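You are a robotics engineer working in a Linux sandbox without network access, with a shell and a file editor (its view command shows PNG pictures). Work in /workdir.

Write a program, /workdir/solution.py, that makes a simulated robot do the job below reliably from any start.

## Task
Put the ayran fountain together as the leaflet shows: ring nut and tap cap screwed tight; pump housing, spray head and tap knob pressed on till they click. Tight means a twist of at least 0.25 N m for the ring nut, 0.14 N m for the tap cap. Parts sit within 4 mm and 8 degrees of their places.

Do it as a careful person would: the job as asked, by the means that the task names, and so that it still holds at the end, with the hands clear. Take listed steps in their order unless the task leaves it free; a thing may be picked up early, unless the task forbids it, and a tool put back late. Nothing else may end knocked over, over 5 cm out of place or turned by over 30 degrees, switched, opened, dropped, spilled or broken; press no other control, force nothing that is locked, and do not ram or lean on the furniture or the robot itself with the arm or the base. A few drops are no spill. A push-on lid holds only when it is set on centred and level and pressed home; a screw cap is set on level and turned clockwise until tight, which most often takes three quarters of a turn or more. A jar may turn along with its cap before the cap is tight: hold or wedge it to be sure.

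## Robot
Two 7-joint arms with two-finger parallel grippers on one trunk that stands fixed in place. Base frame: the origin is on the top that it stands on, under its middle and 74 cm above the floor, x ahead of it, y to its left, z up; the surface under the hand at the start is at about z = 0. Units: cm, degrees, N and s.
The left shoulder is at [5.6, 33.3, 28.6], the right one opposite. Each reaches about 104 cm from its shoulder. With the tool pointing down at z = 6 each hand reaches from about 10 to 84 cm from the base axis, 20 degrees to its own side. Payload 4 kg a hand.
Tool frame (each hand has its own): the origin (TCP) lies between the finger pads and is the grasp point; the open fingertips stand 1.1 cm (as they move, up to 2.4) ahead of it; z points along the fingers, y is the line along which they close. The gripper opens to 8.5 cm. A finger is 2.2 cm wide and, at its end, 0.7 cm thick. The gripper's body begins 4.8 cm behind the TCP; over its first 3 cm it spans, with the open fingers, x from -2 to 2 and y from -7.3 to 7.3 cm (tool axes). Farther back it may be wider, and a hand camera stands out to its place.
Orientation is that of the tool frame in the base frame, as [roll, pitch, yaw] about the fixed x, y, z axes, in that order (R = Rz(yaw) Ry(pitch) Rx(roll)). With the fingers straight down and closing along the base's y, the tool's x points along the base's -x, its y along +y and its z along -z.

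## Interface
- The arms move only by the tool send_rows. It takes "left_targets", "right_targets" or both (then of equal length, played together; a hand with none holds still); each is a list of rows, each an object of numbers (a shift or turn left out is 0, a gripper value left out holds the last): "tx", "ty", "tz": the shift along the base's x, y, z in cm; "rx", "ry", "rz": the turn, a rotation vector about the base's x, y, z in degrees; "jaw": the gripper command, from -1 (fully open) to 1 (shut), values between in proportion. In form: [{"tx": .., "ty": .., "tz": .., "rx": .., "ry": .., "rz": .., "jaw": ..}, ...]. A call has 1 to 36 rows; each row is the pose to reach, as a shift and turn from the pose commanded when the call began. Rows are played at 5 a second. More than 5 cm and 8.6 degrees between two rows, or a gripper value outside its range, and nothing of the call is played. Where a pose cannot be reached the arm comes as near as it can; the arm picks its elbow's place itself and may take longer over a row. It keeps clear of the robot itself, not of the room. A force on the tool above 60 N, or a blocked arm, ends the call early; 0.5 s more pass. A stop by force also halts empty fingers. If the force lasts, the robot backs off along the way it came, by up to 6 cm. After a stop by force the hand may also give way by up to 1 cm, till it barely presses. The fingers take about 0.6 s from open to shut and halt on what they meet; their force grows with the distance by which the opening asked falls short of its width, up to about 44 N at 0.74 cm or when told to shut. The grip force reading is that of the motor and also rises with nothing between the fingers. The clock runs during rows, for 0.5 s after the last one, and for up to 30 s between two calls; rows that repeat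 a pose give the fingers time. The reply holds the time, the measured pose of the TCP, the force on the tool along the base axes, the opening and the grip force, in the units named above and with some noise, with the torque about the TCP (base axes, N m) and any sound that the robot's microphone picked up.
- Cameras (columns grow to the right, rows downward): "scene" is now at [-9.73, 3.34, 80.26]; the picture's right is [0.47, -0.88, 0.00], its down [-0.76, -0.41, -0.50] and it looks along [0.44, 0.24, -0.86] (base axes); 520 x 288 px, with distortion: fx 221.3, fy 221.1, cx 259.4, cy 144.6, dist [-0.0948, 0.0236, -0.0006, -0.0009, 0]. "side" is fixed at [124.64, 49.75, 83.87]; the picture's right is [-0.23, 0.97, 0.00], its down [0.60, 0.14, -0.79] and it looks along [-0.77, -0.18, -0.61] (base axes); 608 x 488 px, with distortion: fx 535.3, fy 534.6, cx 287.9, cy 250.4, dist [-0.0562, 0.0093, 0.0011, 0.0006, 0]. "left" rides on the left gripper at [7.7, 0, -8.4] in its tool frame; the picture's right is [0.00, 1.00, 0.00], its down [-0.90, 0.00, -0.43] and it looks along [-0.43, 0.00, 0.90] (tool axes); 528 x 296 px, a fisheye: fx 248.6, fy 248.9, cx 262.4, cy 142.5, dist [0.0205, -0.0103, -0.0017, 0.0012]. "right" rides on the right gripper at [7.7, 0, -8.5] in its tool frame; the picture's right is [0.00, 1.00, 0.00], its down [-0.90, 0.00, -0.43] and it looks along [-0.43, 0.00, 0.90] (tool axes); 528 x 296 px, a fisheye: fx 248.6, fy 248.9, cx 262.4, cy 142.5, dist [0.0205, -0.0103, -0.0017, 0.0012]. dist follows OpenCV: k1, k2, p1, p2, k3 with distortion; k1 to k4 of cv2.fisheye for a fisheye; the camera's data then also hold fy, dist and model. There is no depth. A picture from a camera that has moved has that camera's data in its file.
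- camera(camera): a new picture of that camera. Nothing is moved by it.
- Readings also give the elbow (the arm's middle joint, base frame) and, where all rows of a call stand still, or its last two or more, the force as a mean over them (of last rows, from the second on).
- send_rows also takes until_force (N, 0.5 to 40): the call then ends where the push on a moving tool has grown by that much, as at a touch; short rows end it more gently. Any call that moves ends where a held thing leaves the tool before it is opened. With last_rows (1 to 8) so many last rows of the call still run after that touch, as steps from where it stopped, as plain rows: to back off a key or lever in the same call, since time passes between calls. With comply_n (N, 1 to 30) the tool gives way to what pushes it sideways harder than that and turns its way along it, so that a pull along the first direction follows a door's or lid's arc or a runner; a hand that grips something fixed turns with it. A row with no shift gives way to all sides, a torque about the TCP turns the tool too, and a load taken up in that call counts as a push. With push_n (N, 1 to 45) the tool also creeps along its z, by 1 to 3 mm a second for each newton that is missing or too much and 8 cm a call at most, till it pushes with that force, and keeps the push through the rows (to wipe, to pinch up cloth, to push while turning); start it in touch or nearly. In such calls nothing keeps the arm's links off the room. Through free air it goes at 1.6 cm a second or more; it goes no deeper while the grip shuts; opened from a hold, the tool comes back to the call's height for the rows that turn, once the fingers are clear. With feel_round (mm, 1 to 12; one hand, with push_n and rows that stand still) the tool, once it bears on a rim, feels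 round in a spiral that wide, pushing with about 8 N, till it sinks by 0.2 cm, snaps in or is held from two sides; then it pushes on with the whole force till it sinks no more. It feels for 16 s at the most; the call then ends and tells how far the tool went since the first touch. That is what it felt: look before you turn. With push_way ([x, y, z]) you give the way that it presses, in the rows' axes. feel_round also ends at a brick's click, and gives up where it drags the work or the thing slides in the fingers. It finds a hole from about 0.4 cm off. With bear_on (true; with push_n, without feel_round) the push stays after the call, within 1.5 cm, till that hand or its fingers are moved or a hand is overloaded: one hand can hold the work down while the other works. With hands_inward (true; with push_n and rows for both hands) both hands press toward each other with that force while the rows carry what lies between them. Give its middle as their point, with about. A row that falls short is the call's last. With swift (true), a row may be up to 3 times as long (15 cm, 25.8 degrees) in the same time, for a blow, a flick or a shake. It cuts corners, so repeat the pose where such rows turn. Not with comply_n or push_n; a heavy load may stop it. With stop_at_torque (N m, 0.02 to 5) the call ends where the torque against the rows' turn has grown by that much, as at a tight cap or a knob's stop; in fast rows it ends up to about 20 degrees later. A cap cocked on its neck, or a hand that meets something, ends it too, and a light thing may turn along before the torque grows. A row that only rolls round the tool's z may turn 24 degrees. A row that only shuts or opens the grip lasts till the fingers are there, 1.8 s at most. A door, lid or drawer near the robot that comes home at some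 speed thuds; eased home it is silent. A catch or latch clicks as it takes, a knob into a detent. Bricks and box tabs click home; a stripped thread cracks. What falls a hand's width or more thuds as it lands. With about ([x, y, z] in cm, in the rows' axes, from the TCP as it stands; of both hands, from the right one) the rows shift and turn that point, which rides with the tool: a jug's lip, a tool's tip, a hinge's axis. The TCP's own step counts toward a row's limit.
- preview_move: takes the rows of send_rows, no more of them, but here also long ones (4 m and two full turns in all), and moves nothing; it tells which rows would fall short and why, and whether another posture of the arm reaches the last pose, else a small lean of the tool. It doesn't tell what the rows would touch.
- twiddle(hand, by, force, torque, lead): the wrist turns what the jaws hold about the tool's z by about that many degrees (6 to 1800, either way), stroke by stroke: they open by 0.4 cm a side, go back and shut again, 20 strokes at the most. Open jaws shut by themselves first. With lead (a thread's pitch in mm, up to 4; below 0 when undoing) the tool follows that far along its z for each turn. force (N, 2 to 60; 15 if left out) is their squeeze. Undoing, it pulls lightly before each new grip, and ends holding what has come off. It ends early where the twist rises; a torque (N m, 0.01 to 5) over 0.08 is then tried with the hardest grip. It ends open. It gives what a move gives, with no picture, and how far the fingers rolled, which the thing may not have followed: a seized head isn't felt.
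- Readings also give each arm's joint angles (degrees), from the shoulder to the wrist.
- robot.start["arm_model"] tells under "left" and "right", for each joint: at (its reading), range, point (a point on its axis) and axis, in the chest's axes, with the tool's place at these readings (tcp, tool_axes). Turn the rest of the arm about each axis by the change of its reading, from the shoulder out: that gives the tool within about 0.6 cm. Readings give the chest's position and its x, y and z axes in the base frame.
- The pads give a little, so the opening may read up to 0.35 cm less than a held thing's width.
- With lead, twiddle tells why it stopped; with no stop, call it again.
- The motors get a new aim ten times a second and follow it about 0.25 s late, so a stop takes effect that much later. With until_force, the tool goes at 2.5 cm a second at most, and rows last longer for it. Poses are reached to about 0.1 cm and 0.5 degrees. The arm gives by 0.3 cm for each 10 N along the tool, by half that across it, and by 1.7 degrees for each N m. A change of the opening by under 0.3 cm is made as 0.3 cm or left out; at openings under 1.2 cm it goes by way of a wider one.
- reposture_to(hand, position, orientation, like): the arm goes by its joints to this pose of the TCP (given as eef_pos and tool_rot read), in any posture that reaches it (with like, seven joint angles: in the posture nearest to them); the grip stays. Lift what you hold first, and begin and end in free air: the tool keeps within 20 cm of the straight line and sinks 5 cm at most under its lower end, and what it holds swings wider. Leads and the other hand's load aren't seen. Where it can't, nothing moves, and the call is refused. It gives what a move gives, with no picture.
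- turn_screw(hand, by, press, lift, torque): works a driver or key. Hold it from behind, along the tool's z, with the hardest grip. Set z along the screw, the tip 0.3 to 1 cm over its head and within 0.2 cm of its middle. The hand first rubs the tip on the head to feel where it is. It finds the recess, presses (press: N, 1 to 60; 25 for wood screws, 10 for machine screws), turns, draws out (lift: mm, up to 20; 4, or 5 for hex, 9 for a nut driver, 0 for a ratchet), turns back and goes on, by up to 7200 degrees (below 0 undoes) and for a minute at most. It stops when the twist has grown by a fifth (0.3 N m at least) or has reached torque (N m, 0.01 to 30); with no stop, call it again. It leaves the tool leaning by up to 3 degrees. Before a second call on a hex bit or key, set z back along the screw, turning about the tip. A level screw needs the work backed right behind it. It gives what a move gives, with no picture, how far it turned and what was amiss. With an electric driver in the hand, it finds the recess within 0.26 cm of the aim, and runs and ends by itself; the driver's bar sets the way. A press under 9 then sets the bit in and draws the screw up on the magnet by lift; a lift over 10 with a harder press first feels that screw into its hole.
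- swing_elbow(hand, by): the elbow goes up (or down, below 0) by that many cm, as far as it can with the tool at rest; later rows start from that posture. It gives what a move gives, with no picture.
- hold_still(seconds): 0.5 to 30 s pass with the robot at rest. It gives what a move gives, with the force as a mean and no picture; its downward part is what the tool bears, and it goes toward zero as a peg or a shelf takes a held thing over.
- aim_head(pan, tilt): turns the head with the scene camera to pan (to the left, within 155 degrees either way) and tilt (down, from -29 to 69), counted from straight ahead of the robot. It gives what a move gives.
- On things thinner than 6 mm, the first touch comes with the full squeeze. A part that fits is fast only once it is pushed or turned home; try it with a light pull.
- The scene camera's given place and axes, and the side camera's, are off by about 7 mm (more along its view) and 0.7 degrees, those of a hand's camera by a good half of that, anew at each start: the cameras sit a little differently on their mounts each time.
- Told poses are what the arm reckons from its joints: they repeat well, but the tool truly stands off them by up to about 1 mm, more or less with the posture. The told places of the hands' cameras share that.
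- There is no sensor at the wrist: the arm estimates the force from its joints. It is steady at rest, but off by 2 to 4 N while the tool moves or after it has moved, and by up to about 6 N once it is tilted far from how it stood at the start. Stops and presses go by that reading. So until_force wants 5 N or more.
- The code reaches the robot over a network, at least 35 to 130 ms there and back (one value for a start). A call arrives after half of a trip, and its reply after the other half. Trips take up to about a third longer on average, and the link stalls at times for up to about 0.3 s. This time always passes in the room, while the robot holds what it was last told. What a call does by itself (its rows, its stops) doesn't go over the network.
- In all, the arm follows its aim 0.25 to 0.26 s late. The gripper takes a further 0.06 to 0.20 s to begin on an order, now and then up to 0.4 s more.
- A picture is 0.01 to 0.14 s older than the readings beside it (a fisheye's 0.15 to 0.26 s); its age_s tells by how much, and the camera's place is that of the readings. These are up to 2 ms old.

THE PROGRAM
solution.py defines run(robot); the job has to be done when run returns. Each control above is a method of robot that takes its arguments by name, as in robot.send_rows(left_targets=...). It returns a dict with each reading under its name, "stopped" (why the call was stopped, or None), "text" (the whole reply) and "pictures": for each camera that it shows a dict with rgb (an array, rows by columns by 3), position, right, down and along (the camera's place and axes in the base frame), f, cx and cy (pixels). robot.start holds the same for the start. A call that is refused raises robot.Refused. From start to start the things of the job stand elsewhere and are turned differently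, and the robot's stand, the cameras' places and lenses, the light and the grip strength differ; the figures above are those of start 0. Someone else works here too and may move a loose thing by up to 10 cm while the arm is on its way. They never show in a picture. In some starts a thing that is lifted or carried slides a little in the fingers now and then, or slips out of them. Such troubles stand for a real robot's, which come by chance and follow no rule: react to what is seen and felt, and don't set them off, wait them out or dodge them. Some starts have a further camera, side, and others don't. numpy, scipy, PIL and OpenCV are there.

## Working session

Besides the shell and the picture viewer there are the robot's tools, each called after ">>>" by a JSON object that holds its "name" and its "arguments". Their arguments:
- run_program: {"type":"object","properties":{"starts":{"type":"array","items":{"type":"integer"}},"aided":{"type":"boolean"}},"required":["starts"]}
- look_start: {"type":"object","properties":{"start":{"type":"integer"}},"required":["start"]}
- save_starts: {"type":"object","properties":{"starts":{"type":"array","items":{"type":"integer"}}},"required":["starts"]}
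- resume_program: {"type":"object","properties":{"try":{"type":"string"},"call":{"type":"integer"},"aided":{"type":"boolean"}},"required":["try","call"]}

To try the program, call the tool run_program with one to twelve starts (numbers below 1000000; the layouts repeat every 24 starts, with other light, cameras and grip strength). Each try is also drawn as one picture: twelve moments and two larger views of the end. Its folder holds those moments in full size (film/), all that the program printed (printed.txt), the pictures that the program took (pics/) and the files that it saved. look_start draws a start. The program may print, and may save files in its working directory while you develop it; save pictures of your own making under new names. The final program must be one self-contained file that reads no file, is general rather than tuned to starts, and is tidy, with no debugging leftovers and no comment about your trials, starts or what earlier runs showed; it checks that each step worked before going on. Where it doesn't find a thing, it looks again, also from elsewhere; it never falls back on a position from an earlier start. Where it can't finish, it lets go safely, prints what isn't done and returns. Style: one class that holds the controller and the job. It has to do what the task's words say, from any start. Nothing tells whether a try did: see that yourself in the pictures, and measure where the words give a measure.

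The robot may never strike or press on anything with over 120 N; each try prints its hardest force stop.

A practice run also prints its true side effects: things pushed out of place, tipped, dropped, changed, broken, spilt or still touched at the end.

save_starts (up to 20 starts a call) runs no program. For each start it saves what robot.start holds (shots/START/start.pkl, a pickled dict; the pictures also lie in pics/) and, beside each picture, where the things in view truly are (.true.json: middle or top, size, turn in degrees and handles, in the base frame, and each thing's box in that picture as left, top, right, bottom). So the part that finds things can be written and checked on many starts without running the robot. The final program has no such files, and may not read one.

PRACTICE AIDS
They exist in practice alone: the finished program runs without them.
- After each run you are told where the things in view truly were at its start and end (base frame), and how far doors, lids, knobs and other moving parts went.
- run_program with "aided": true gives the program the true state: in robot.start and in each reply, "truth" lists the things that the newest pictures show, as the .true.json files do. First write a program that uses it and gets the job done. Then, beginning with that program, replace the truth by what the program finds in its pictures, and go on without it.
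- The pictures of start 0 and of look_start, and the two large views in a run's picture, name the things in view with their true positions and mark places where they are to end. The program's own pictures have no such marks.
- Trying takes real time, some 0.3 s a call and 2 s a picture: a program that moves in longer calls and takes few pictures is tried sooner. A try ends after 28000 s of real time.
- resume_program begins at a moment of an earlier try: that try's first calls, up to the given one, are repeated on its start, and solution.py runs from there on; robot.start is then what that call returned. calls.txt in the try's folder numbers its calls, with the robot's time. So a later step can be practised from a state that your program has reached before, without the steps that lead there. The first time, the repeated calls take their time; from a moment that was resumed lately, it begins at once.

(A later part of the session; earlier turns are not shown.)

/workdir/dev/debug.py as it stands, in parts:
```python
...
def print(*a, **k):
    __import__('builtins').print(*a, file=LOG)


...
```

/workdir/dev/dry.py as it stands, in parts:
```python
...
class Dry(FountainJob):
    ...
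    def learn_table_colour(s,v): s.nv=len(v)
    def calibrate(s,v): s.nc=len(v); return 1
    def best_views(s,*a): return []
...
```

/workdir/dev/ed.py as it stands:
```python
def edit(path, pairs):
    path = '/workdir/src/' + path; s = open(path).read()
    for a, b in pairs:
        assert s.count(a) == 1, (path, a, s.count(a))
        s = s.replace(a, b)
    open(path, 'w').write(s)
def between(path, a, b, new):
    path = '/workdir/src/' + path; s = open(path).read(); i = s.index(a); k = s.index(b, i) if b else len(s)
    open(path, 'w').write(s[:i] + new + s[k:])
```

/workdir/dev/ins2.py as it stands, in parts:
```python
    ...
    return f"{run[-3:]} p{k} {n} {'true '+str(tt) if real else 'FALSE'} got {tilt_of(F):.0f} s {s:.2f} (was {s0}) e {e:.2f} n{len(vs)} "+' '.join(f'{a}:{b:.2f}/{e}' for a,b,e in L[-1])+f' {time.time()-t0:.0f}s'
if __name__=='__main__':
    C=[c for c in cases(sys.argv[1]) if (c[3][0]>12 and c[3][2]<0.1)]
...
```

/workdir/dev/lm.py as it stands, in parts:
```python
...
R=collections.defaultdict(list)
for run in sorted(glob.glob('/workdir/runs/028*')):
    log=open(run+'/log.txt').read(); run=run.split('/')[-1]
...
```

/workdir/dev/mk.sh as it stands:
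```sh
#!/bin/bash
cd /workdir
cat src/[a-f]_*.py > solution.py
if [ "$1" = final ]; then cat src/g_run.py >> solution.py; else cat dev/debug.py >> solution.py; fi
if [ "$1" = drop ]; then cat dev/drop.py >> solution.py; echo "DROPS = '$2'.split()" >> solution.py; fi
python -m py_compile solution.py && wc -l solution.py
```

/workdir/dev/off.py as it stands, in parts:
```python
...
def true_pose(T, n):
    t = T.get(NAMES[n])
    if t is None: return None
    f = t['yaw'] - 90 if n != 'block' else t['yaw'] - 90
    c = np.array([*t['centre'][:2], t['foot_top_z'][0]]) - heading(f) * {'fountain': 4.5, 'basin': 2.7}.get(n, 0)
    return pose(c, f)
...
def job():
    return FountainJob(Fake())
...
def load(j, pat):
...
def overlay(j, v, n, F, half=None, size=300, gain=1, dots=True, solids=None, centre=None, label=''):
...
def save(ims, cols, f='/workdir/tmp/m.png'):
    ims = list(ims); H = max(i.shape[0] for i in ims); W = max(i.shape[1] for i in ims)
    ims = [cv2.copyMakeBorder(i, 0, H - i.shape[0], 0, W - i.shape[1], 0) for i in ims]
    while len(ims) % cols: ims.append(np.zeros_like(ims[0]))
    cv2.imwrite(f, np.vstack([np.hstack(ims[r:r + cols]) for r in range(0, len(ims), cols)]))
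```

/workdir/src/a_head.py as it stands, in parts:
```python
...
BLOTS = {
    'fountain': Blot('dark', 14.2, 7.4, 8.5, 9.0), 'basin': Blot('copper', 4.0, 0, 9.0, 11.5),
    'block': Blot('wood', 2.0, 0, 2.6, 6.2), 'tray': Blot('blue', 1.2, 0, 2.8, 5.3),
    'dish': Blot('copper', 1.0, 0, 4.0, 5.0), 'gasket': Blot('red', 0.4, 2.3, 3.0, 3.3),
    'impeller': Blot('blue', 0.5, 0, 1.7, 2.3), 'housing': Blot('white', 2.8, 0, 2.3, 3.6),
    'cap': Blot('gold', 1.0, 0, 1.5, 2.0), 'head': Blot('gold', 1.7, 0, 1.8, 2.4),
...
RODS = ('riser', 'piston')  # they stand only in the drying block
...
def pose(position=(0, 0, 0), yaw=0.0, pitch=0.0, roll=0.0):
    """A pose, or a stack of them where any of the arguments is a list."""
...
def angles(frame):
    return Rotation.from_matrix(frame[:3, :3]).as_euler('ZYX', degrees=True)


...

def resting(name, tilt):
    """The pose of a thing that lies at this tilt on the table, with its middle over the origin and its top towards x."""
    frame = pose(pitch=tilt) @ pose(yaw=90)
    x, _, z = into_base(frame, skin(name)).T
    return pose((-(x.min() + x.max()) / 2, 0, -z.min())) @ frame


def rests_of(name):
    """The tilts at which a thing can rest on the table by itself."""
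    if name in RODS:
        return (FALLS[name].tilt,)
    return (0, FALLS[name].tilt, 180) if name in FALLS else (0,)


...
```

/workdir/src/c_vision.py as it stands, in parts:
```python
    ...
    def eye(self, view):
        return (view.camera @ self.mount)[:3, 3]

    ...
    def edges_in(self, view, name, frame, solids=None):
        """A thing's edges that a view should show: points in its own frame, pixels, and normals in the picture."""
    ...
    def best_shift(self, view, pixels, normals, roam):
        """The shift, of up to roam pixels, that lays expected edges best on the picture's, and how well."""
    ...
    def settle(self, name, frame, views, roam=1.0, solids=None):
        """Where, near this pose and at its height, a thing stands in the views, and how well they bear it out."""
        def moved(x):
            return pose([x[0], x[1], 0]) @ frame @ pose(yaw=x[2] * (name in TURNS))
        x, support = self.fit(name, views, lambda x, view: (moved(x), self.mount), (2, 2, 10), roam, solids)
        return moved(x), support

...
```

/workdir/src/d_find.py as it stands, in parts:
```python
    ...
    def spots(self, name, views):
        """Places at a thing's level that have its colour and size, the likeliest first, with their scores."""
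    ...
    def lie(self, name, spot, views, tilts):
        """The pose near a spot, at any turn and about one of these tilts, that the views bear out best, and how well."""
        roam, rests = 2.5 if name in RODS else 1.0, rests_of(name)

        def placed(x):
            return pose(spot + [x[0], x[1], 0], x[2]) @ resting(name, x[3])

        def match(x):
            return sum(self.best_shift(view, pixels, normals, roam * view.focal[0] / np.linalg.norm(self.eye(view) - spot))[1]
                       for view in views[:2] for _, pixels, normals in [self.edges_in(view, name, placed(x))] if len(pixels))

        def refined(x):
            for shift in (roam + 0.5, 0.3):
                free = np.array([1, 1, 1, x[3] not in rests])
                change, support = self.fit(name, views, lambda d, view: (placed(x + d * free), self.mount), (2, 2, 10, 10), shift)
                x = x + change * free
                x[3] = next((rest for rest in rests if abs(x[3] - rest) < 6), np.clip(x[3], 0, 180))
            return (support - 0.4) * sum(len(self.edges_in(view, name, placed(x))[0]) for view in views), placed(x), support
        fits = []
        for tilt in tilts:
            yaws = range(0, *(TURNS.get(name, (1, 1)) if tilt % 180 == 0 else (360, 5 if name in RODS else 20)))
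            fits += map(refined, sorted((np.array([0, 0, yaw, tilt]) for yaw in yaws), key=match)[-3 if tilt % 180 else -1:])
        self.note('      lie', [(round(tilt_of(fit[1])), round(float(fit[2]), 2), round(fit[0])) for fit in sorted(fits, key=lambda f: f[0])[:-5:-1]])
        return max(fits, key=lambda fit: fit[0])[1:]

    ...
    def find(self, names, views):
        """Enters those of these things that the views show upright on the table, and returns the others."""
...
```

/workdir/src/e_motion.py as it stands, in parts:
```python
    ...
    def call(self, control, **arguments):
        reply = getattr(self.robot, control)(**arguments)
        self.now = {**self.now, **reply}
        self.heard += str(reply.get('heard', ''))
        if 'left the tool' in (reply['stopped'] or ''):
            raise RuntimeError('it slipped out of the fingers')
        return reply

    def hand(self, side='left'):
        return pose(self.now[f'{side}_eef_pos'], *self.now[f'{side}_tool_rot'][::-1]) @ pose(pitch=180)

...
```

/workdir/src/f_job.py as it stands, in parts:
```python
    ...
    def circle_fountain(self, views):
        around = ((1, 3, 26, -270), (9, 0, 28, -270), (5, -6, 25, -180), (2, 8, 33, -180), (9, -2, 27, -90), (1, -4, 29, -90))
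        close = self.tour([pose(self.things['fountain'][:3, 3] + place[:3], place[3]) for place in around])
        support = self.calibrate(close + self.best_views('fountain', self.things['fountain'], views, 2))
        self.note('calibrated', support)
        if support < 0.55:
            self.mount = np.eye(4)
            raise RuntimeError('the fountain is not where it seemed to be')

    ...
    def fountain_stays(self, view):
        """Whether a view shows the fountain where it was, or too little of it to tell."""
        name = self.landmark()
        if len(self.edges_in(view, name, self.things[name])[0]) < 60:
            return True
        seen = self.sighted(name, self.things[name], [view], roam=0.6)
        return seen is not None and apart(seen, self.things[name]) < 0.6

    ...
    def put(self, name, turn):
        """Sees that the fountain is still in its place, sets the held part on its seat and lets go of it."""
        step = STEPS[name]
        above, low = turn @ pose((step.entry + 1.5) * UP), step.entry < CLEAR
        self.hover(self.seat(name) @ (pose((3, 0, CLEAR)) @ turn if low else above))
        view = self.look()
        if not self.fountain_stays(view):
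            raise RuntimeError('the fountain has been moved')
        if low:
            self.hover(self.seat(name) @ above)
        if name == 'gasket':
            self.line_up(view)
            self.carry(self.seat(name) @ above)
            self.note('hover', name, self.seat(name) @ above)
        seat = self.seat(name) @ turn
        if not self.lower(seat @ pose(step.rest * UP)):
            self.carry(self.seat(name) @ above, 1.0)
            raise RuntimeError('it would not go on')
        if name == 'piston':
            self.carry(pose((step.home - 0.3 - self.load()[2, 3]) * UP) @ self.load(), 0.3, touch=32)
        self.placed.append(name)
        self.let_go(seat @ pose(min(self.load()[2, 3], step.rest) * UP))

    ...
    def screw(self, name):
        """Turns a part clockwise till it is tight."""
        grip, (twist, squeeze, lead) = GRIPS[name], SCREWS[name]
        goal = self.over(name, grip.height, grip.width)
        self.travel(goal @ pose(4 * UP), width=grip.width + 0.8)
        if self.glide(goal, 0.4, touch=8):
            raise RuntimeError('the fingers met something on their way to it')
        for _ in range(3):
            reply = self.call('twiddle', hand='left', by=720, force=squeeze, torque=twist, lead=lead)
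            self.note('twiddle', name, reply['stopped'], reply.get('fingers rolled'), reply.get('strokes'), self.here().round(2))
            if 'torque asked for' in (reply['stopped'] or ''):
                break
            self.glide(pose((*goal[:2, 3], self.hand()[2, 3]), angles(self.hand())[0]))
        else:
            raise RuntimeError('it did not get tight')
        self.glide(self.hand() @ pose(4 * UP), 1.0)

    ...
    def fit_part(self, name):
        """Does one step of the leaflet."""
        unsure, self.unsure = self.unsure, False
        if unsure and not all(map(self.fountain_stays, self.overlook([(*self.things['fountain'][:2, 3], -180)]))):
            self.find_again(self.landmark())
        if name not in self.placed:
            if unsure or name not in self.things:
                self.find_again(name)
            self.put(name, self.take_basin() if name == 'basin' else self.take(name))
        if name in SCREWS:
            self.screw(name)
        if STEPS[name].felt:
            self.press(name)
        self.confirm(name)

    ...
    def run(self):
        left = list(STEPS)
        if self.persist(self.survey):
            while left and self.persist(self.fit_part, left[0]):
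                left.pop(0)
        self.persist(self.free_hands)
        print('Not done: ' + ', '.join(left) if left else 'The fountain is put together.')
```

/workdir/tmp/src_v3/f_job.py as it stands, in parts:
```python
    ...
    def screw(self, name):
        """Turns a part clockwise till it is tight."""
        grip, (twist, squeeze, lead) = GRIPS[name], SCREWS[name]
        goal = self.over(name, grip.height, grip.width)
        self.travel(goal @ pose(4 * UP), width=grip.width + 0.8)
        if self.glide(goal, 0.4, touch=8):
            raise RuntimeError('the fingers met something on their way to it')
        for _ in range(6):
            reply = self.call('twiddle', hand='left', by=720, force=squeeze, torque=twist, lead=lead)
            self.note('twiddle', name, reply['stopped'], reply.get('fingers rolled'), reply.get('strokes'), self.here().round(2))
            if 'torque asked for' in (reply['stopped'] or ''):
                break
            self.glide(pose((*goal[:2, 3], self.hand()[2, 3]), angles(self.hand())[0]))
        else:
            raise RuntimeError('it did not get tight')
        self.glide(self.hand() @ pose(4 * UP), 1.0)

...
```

```bash
cd /workdir && grep -n -E 'fountain|SAY|====' runs/034_start270/log.txt | cut -c1-200 | head -50
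```

```text
11:[30]    cand fountain [26.8  2. ] 0.3 0.54
13:[30]    cand fountain [ 55.6 -27.6] 0.17 0.2
15:[30]    cand fountain [ 28.  -17.2] 0.17 0.24
16:[30] found fountain [26.   3.3] err [-0.36  0.46  0.  ] yaw -0.5
67:[46] ==== tray t=82.2
76:[61] sighted fountain p20 sup 0.69 shift [-0.04 -0.03] err [-0.06 -0.14  0.  ] yaw -0.2
82:[69] ==== grid t=127.3
90:[80] SAY grid: it slipped out of the fingers
91:[82] ==== grid t=145.1
93:[86] sighted fountain p27 sup 0.87 shift [-0.05 -0.02] err [-0.07 -0.13  0.  ] yaw -0.3
111:[119] sighted fountain p38 sup 0.65 shift [ 0.03 -0.03] err [ 0.01 -0.14  0.  ] yaw -0.2
117:[127] ==== gasket t=230.7
126:[139] SAY gasket: it slipped out of the fingers
127:[141] ==== gasket t=251.4
129:[143] sighted fountain p45 sup 0.86 shift [-0.04  0.02] err [-0.06 -0.09  0.  ] yaw -0.1
147:[174] sighted fountain p56 sup 0.76 shift [0.04 0.02] err [ 0.02 -0.09  0.  ] yaw -0.4
148:[174] sighted fountain p56 sup 0.76 shift [0.04 0.02] err [ 0.02 -0.09  0.  ] yaw -0.4
160:[189] ==== basin t=341.4
178:[222] sighted fountain p69 sup 0.09 shift [-0.47  1.13] err [-0.46  1.03  0.  ] yaw -0.4
179:[222] SAY basin: the fountain has been moved
183:[231] ==== basin t=424.5
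185:[233] sighted fountain p71 sup 0.87 shift [-0.07 -0.02] err [-0.06 -0.11  0.  ] yaw -0.4
203:[261] sighted fountain p81 sup 0.05 shift [-0.66  0.48] err [-0.64  0.39  0.  ] yaw 1.2
204:[261] SAY basin: the fountain has been moved
208:[270] ==== basin t=502.4
210:[272] sighted fountain p83 sup 0.86 shift [-0.09 -0.04] err [-0.07 -0.13  0.  ] yaw -0.3
228:[298] sighted fountain p93 sup 0.07 shift [-0.79 -0.41] err [-0.78 -0.5   0.  ] yaw 0.5
229:[298] SAY basin: the fountain has been moved
```

```bash
cd /workdir/dev && cat > t1.py <<'EOF'
from off import *
j=job(); vs=load(j,'034_start263/p00[1-8]_'); j.mount=np.eye(4); j.things={}
j.learn_table_colour(vs); T=vs[-1].d['truth']; F=true_pose(T,'fountain'); print(F[:3,3],angles(F))
sp=j.spots('fountain',vs); print([(s[0].round(1),round(s[1],2)) for s in sp[:4]])
spot=sp[0][0]; sh=j.best_views('fountain',pose(spot),vs,3); print([v.name for v in sh])
for yaw in range(0,360,6):
    f=pose(spot,yaw); print(yaw,[(round(j.best_shift(v,px,n,1.0*v.focal[0]/np.linalg.norm(j.eye(v)-spot))[1],2),len(px)) for v in sh for _,px,n in [j.edges_in(v,'fountain',f)]], round(j.settle('fountain',f,sh,1.5)[1],2)) if yaw%90 in (0,6,84) else 0
ims=[overlay(j,v,'fountain',F,size=400) for v in sh]+[overlay(j,v,'fountain',F@pose(yaw=90),size=400) for v in sh]
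save(ims,3)
EOF
python t1.py
```

```text
[31.20068537 27.42146417  0.        ] [1. 0. 0.]
[(array([30.8, 27.6,  0. ]), np.float64(0.44)), (array([ 55.6, -27.6,   0. ]), np.float64(0.17)), (array([ 13.6, -27.2,   0. ]), np.float64(0.17)), (array([-4.4, -9.6,  0. ]), np.float64(0.15))]
['p006_survey', 'p003_survey', 'p002_survey']
0 [(np.float64(0.5), 415), (np.float64(0.5), 335), (np.float64(0.62), 358)] 0.41
6 [(np.float64(0.45), 413), (np.float64(0.47), 332), (np.float64(0.54), 358)] 0.41
84 [(np.float64(0.45), 404), (np.float64(0.54), 283), (np.float64(0.49), 354)] 0.38
90 [(np.float64(0.48), 398), (np.float64(0.55), 282), (np.float64(0.49), 358)] 0.39
96 [(np.float64(0.45), 394), (np.float64(0.54), 283), (np.float64(0.48), 367)] 0.39
174 [(np.float64(0.43), 405), (np.float64(0.46), 339), (np.float64(0.5), 345)] 0.36
180 [(np.float64(0.45), 408), (np.float64(0.46), 344), (np.float64(0.55), 346)] 0.36
186 [(np.float64(0.43), 406), (np.float64(0.44), 363), (np.float64(0.54), 345)] 0.37
264 [(np.float64(0.42), 406), (np.float64(0.44), 362), (np.float64(0.55), 321)] 0.35
270 [(np.float64(0.42), 403), (np.float64(0.44), 360), (np.float64(0.6), 331)] 0.38
276 [(np.float64(0.41), 400), (np.float64(0.45), 360), (np.float64(0.54), 353)] 0.38
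354 [(np.float64(0.43), 415), (np.float64(0.47), 346), (np.float64(0.53), 356)] 0.39
```

View /workdir/tmp/m.png

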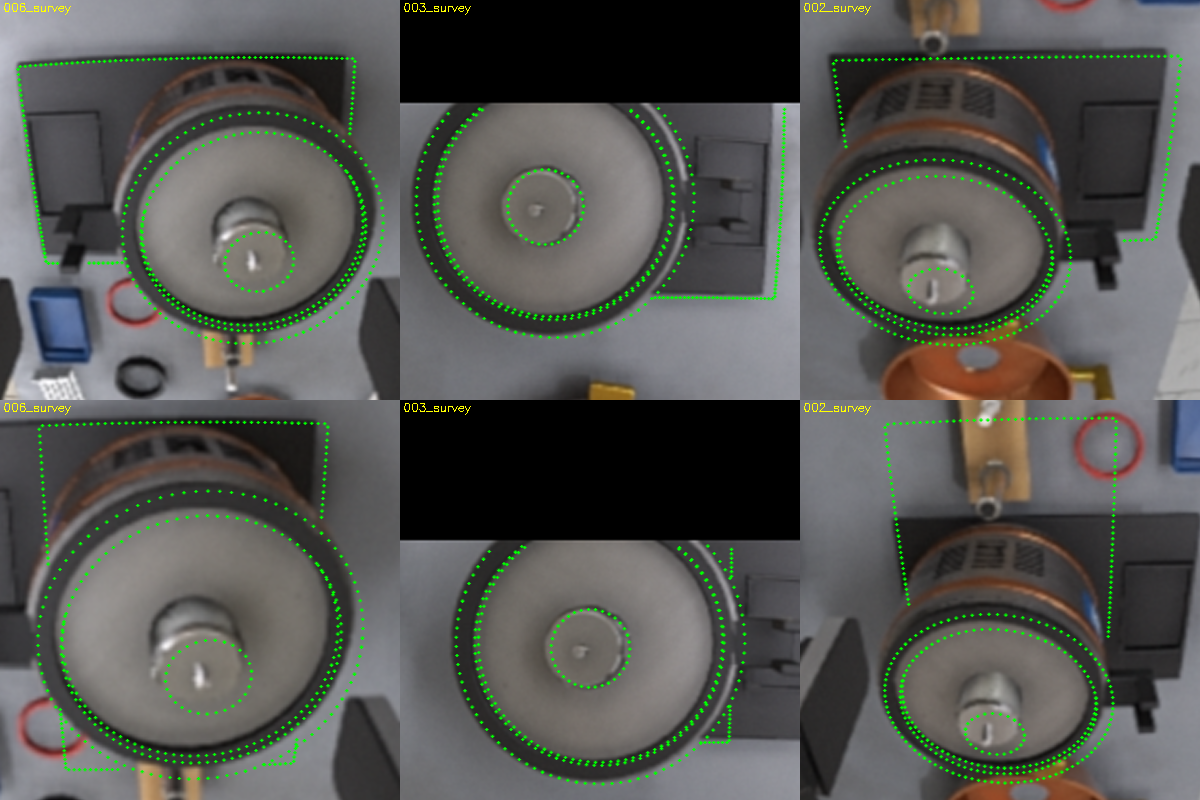

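```bash
cd /workdir/dev && cat > t2.py <<'EOF'
from off import *
ims=[]
for pat in ['034_start270/p069_','028_start253/*_basin','028_start255/*_basin','028_start258/*_basin']:
    j=job(); vs=[v for v in load(j,pat) if v.d['held'] and v.hand[2,3]>15]; v=vs[-1]
    j.things=v.d['things']; j.held=SimpleNamespace(name='basin',grasp=v.d['held'][1]); j.mount=v.d['mount']
    im=v.rgb[...,::-1].copy(); im=cv2.resize(im,None,fx=1.3,fy=1.3)
    for q in j.edges_in(v,'fountain',j.things['fountain'])[1]*1.3: cv2.circle(im,(int(q[0]),int(q[1])),1,(0,255,0),-1)
    print(v.run,v.name,j.settle('fountain',j.things['fountain'],[v],0.6)[1],v.hand[:3,3]); ims.append(im)
save(ims,2)
EOF
python t2.py; grep -H MOVED ../runs/0[12]*/log.txt ../runs/03*/log.txt | grep -E 'fountain|basin |block' | sed 's/.*runs.//' | cut -c1-150 | head -30
```

```text
034_start270 p069_basin 0.08594611727474487 [26.48 14.56 25.9 ]
028_start253/log.txt:[47] MOVED ayran fountain [29.3, 26.2, 9.4] [34.7, 22.9, 9.4] 0
028_start253/log.txt:[58] MOVED ayran fountain [34.7, 22.9, 9.4] [32.0, 19.7, 9.4] 0
028_start253/log.txt:[78] MOVED ayran fountain [31.9, 19.7, 9.4] [31.5, 19.1, 9.4] 0
028_start254/log.txt:[346] MOVED ayran fountain [31.4, 26.8, 9.4] [33.9, 26.7, 11.6] 11
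028_start254/log.txt:[346] MOVED basin gasket [27.0, 26.6, 13.9] [28.6, 26.5, 15.2] 11
028_start254/log.txt:[346] MOVED copper basin [29.6, 26.7, 17.3] [30.6, 26.6, 19.1] 11
028_start254/log.txt:[348] MOVED ayran fountain [33.9, 26.7, 11.6] [36.3, 37.2, 9.4] 0
028_start254/log.txt:[348] MOVED basin gasket [28.6, 26.5, 15.2] [32.7, 34.6, 13.9] 0
028_start254/log.txt:[348] MOVED copper basin [30.6, 26.6, 19.1] [34.8, 36.1, 17.3] 0
028_start254/log.txt:[348] MOVED drying block [26.4, 47.3, 1.4] [25.6, 48.4, 1.4] 0
028_start254/log.txt:[359] MOVED ayran fountain [36.3, 37.1, 9.4] [36.3, 36.4, 9.4] 0
028_start254/log.txt:[359] MOVED basin gasket [32.8, 34.4, 14.0] [32.8, 33.7, 13.9] 0
028_start254/log.txt:[359] MOVED copper basin [35.0, 35.9, 17.4] [34.8, 35.3, 17.3] 0
028_start254/log.txt:[432] MOVED ayran fountain [35.7, 36.5, 9.4] [35.2, 36.5, 9.4] 0
028_start254/log.txt:[432] MOVED basin gasket [32.3, 33.6, 13.9] [31.9, 33.5, 13.9] 0
028_start254/log.txt:[432] MOVED copper basin [34.3, 35.3, 17.3] [33.8, 35.3, 17.3] 0
028_start254/log.txt:[439] MOVED ayran fountain [35.2, 36.5, 9.4] [34.2, 36.1, 9.4] 0
028_start254/log.txt:[439] MOVED basin gasket [31.9, 33.5, 13.9] [31.2, 32.8, 13.9] 0
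028_start254/log.txt:[439] MOVED copper basin [33.8, 35.3, 17.3] [33.0, 34.8, 17.3] 0
028_start254/log.txt:[456] MOVED ayran fountain [34.0, 36.1, 9.4] [34.5, 35.3, 10.3] 8
028_start254/log.txt:[456] MOVED basin gasket [31.1, 32.7, 13.9] [32.2, 31.5, 14.8] 8
028_start254/log.txt:[456] MOVED copper basin [32.8, 34.7, 17.3] [34.2, 33.2, 18.2] 8
030_start260/log.txt:[53] MOVED copper basin [32.4, -5.4, 3.0] [31.8, -5.6, 3.0] 0
032_start256/log.txt:[43] MOVED ayran fountain [32.6, 24.8, 9.4] [27.6, 18.1, 9.4] 0
032_start257/log.txt:[237] MOVED basin gasket [37.7, 44.5, 0.4] [37.6, 46.6, 0.4] 0
033_start260/log.txt:[1191] MOVED drying block [22.5, 45.7, 1.3] [22.1, 45.5, 1.3] 0
034_start257/log.txt:[43] MOVED ayran fountain [38.6, 24.7, 9.4] [42.8, 30.5, 9.4] 0
034_start262/log.txt:[298] MOVED drying block [28.4, 49.4, 1.4] [29.1, 47.4, 1.4] 0Traceback (most recent call last):
  File "/workdir/dev/t2.py", line 4, in <module>
    j=job(); vs=[v for v in load(j,pat) if v.d['held'] and v.hand[2,3]>15]; v=vs[-1]
                                                                              ~~^^^^
IndexError: list index out of range
```

View /workdir/tmp/m.png

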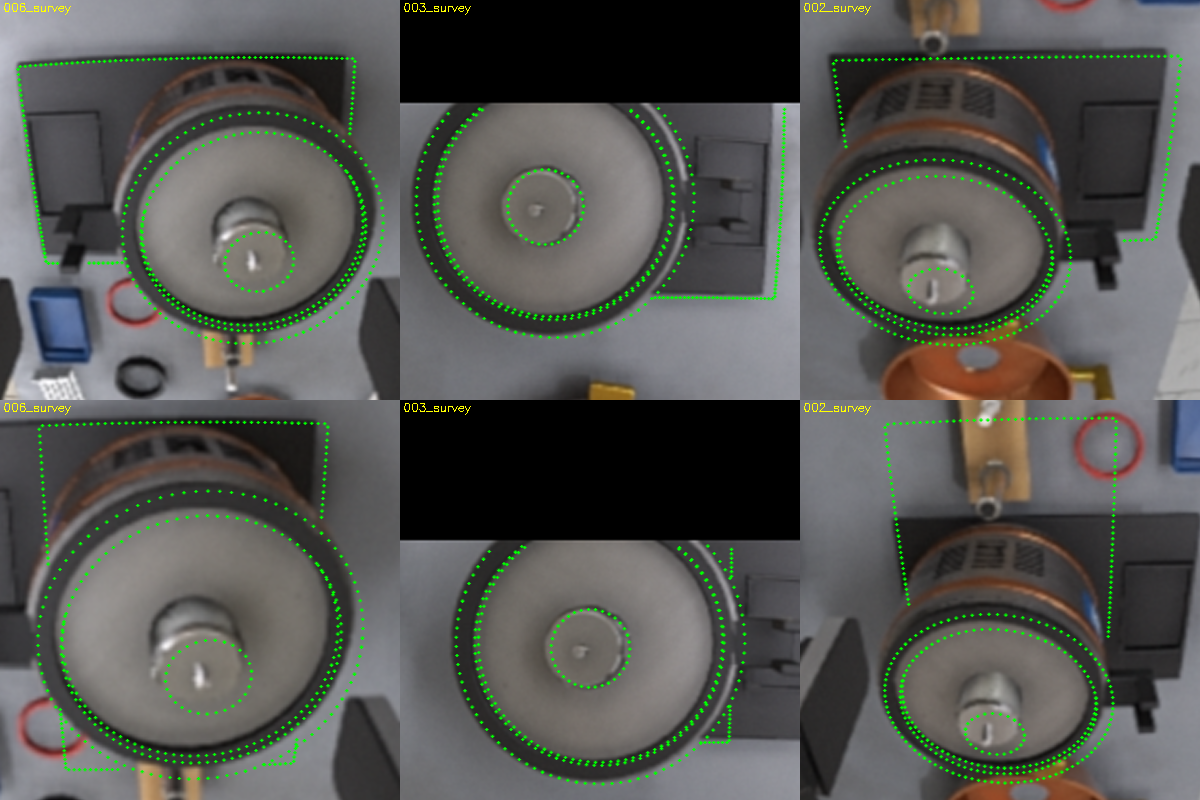

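```bash
cd /workdir/dev && sed -i "s/028_start253/028_start256/" t2.py && python t2.py
```

```text
034_start270 p069_basin 0.08594611727474487 [26.48 14.56 25.9 ]
028_start256 p047_basin 0.10344352334506236 [28.31 36.63 25.86]
028_start255 p040_basin 0.0741437124494362 [26.49 35.07 25.93]
028_start258 p044_basin 0.6695479758046706 [30.37 36.53 25.88]
```

View /workdir/tmp/m.png

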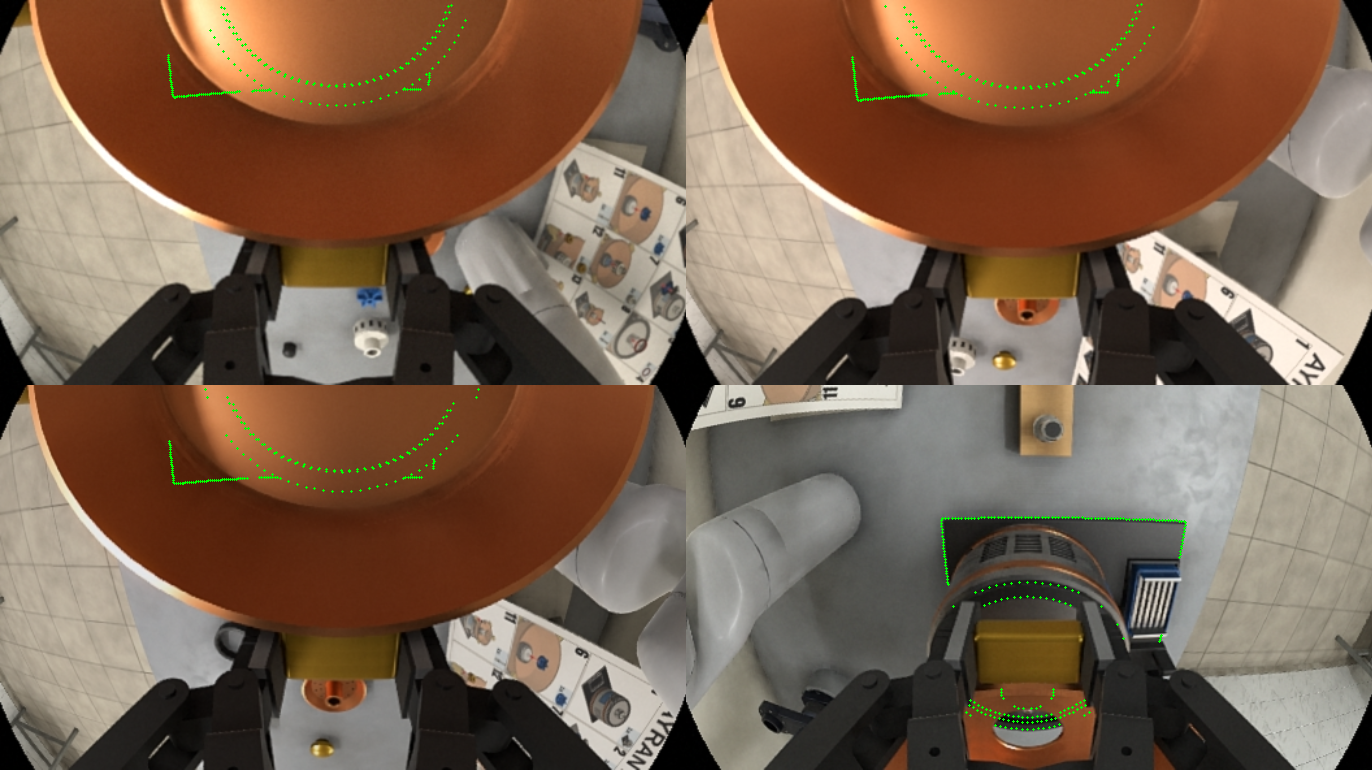

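```bash
cd /workdir/dev && cp -r ../src ../tmp/src_v4 && python - <<'EOF'
from ed import *
edit('d_find.py', [
("roam, rests = 2.5 if name in RODS else 1.0, rests_of(name)", "roam, rests = 2.5 if name in RODS else 1.0, (0, *rests_of(name))"),
("""            fits += map(refined, sorted((np.array([0, 0, yaw, tilt]) for yaw in yaws), key=match)[-3 if tilt % 180 else -1:])
""", """            starts = np.array([(0, 0, yaw, tilt) for yaw in yaws])
            matches = np.array([match(x) for x in starts])
            peaks = matches * (matches >= np.maximum(np.roll(matches, 1), np.roll(matches, -1)))
            fits += map(refined, starts[np.argsort(-peaks)[:4 if name == 'fountain' else 3]])
"""),
])
edit('f_job.py', [
("""        support = self.calibrate(close + self.best_views('fountain', self.things['fountain'], views, 2))
""", """        views = self.best_views('fountain', self.things['fountain'], views, 2) + close
        self.calibrate(views)
        self.things['fountain'] = self.lie('fountain', self.things['fountain'][:3, 3], views, (0,))[0]
        support = self.calibrate(views)
"""),
("        if not self.fountain_stays(view):\n", "        if name != 'basin' and not self.fountain_stays(view):\n"),
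("        if unsure and not all(", "        if (unsure or name == 'basin') and not all("),
("        for _ in range(3):\n            reply = self.call('twiddle'", "        for _ in range(6):\n            reply = self.call('twiddle'"),
])
EOF
cat > t3.py <<'EOF'
from off import *
from multiprocessing import Pool
def one(run):
    j=job(); vs=load(j,f'{run}/p0[01]*_survey'); j.mount=np.eye(4); j.things={}
    far=[v for v in vs if v.hand[2,3]>35.5][:8]; close=[v for v in vs if v.hand[2,3]<35][:6]
    j.learn_table_colour(far); T=far[-1].d['truth']; F=true_pose(T,'fountain'); L=[]; j.note=lambda *w: L.append(w)
    t=time.time()
    if j.find(['fountain'],far): return run+' NOT FOUND'
    y0=angles(j.things['fountain'])[0]-angles(F)[0]; s0=[w[-1] for w in L if 'cand' in w[0]]
    j.tour=lambda h: close
    j.circle_fountain(far)
    G=j.things['fountain']
    o=f"{run} first {y0:.0f} {s0} cal {L[-1][1]:.2f} err {(G-F)[:2,3].round(2)} {angles(G)[0]-angles(F)[0]:.1f} {[w[1] for w in L if 'lie' in w[0]][-1]}"
    L.clear(); G,s=j.lie('fountain',F[:3,3]+[.5,-.4,0],close[1:5:],(0,))
    return o+f" | {angles(G)[0]-angles(F)[0]:.1f} {[x[2] for x in L[-1][1]]} {time.time()-t:.0f}s"
if __name__=='__main__':
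    runs=[r.split('/')[-1] for r in sorted(glob.glob('/workdir/runs/028*')+glob.glob('/workdir/runs/034*'))]
    with Pool(2) as p:
        for l in p.imap(one,runs): print(l)
EOF
python t3.py
```

```text
028_start126 first 0 [np.float64(0.63)] cal 0.88 err [-0.08 -0.04] -0.0 [(0, 0.88, 1543), (0, 0.71, 967), (0, 0.68, 925), (0, 0.67, 864)] | -0.0 [873, 545, 531, 475] 58s
028_start132 first -0 [np.float64(0.55)] cal 0.89 err [ 0.18 -0.09] 0.3 [(0, 0.89, 1532), (0, 0.7, 939), (0, 0.68, 865), (0, 0.67, 836)] | 0.2 [884, 577, 524, 473] 53s
028_start251 first 1 [np.float64(0.65)] cal 0.89 err [0.03 0.03] 0.0 [(0, 0.89, 1555), (0, 0.72, 1013), (0, 0.69, 916), (0, 0.69, 913)] | 0.0 [881, 580, 549, 497] 59s
028_start253 first 0 [np.float64(0.86)] cal 0.88 err [-0.06 -0.01] 0.3 [(0, 0.88, 1555), (0, 0.7, 936), (0, 0.68, 869), (0, 0.66, 833)] | 0.4 [875, 605, 483, 468] 52s
028_start254 first 1 [np.float64(0.65)] cal 0.89 err [ 0.   -0.11] 0.4 [(0, 0.89, 1601), (0, 0.71, 1015), (0, 0.7, 945), (0, 0.67, 883)] | 0.4 [875, 554, 514, 469] 63s
028_start255 first 1 [np.float64(0.7)] cal 0.91 err [0.07 0.03] 0.4 [(0, 0.91, 1677), (0, 0.71, 1011), (0, 0.7, 966), (0, 0.69, 918)] | 0.4 [897, 596, 578, 491] 52s
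028_start256 first 1 [np.float64(0.58)] cal 0.89 err [ 0.06 -0.04] 0.2 [(0, 0.89, 1631), (0, 0.71, 992), (0, 0.68, 910), (0, 0.69, 903)] | 0.2 [909, 570, 496, 481] 74s
028_start257 first 0 [np.float64(0.68)] cal 0.86 err [-0.06  0.06] -0.4 [(0, 0.86, 1574), (0, 0.71, 1014), (0, 0.68, 923), (0, 0.68, 895)] | -0.4 [882, 573, 470, 461] 75s
028_start258 first 1 [np.float64(0.48)] cal 0.89 err [ 0.04 -0.04] -0.2 [(0, 0.88, 1604), (0, 0.73, 1061), (0, 0.7, 942), (0, 0.69, 929)] | -0.2 [892, 577, 538, 502] 65s
028_start259 first -0 [np.float64(0.62)] cal 0.87 err [-0.    0.04] 0.0 [(0, 0.87, 1559), (0, 0.71, 964), (0, 0.68, 886), (0, 0.66, 843)] | 0.1 [888, 599, 507, 480] 67s
028_start260 first -0 [np.float64(0.6)] cal 0.90 err [-0.09  0.11] -0.1 [(0, 0.9, 1633), (0, 0.74, 1057), (0, 0.72, 997), (0, 0.71, 991)] | 0.0 [889, 632, 503, 490] 55s
028_start261 first 0 [np.float64(0.64)] cal 0.87 err [-0.04  0.03] 0.4 [(0, 0.87, 1532), (0, 0.72, 1021), (0, 0.69, 902), (0, 0.68, 871)] | 0.3 [886, 584, 569, 485] 56s
034_start257 first 1 [np.float64(0.67)] cal 0.88 err [-0.08  0.05] -0.2 [(0, 0.88, 1626), (0, 0.73, 1048), (0, 0.68, 926), (0, 0.69, 913)] | -0.2 [915, 602, 521, 477] 55s
034_start262 first -2 [np.float64(0.43), np.float64(0.1)] cal 0.88 err [-0.03  0.03] -0.6 [(0, 0.88, 1577), (0, 0.69, 910), (0, 0.68, 886), (0, 0.67, 867)] | -0.5 [889, 560, 465, 438] 62s
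034_start263 first -1 [np.float64(0.43)] cal 0.86 err [-0.13 -0.04] 0.1 [(0, 0.86, 1509), (0, 0.68, 937), (0, 0.69, 922), (0, 0.67, 852)] | 0.0 [895, 626, 560, 467] 60s
034_start270 first -0 [np.float64(0.54), np.float64(0.26), np.float64(0.24)] cal 0.87 err [-0.02 -0.11] -0.1 [(0, 0.87, 1490), (0, 0.68, 926), (0, 0.69, 905), (0, 0.68, 885)] | -0.1 [868, 548, 523, 458] 72s
```

```bash
cd /workdir/dev && python - <<'EOF'
from ed import *
edit('f_job.py', [
("""        views = self.best_views('fountain', self.things['fountain'], views, 2) + close
        self.calibrate(views)
        self.things['fountain'] = self.lie('fountain', self.things['fountain'][:3, 3], views, (0,))[0]
        support = self.calibrate(views)
""", """        views = close + self.best_views('fountain', self.things['fountain'], views, 2)
        self.calibrate(views)
        ways = [self.settle('fountain', self.things['fountain'] @ pose(yaw=yaw), close[::2]) for yaw in (0, 90, 180, 270)]
        self.things['fountain'] = max(ways, key=lambda way: way[1])[0]  # its plate is nearly square with its drum
        support = self.calibrate(views)
"""),
])
EOF
cat > t4.py <<'EOF'
from off import *
import cProfile, pstats
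j=job(); vs=load(j,f'034_start263/p0[01]*_survey'); j.mount=np.eye(4); j.things={}
far=[v for v in vs if v.hand[2,3]>35.5][:8]; close=[v for v in vs if v.hand[2,3]<35][:6]
j.learn_table_colour(far); j.tour=lambda h: close; j.note=print
def go():
    j.find(['fountain'],far); j.things['fountain']=j.things['fountain']@pose(yaw=90); j.circle_fountain(far); print(angles(j.things['fountain']))
    j.note=lambda *w:0
    print(j.find([n for n in BLOTS if n not in RODS and n!='fountain'],far))
cProfile.run('go()','/tmp/p'); pstats.Stats('/tmp/p').sort_stats('cumtime').print_stats(16)
EOF
python t4.py | cut -c1-150 | grep -v '^$'
```

```text
      lie [(0, 0.43, 28), (0, 0.41, 12), (0, 0.38, -16), (0, 0.38, -17)]
   cand fountain [30.8 27.6] 0.44 0.43
calibrated 0.8662034533271454
[1.08141999 0.         0.        ]
[]
Tue Dec 29 17:18:25 2026    /tmp/p
         11378937 function calls (11376734 primitive calls) in 56.812 seconds
   Ordered by: cumulative time
   List reduced from 390 to 16 due to restriction <16>
   ncalls  tottime  percall  cumtime  percall filename:lineno(function)
        1    0.000    0.000   56.812   56.812 {built-in method builtins.exec}
        1    0.000    0.000   56.812   56.812 <string>:1(<module>)
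        1    0.000    0.000   56.812   56.812 /workdir/dev/t4.py:6(go)
        2    0.000    0.000   51.269   25.634 built:641(find)
       26    0.012    0.000   51.163    1.968 built:592(search)
    79/13    0.000    0.000   51.163    3.936 {built-in method builtins.next}
       18    0.008    0.000   41.801    2.322 built:564(lie)
       72    0.095    0.001   33.246    0.462 built:459(fit)
       33    0.005    0.000   28.848    0.874 built:575(refined)
     1905    0.455    0.000   19.898    0.010 built:416(edges_in)
```

```bash
cd /workdir/dev && python - <<'EOF'
from ed import *
edit('a_head.py', [("def resting(name, tilt):", "@cache\ndef resting(name, tilt):")])
EOF
cd .. && dev/mk.sh
```

```text
1338 solution.py
```

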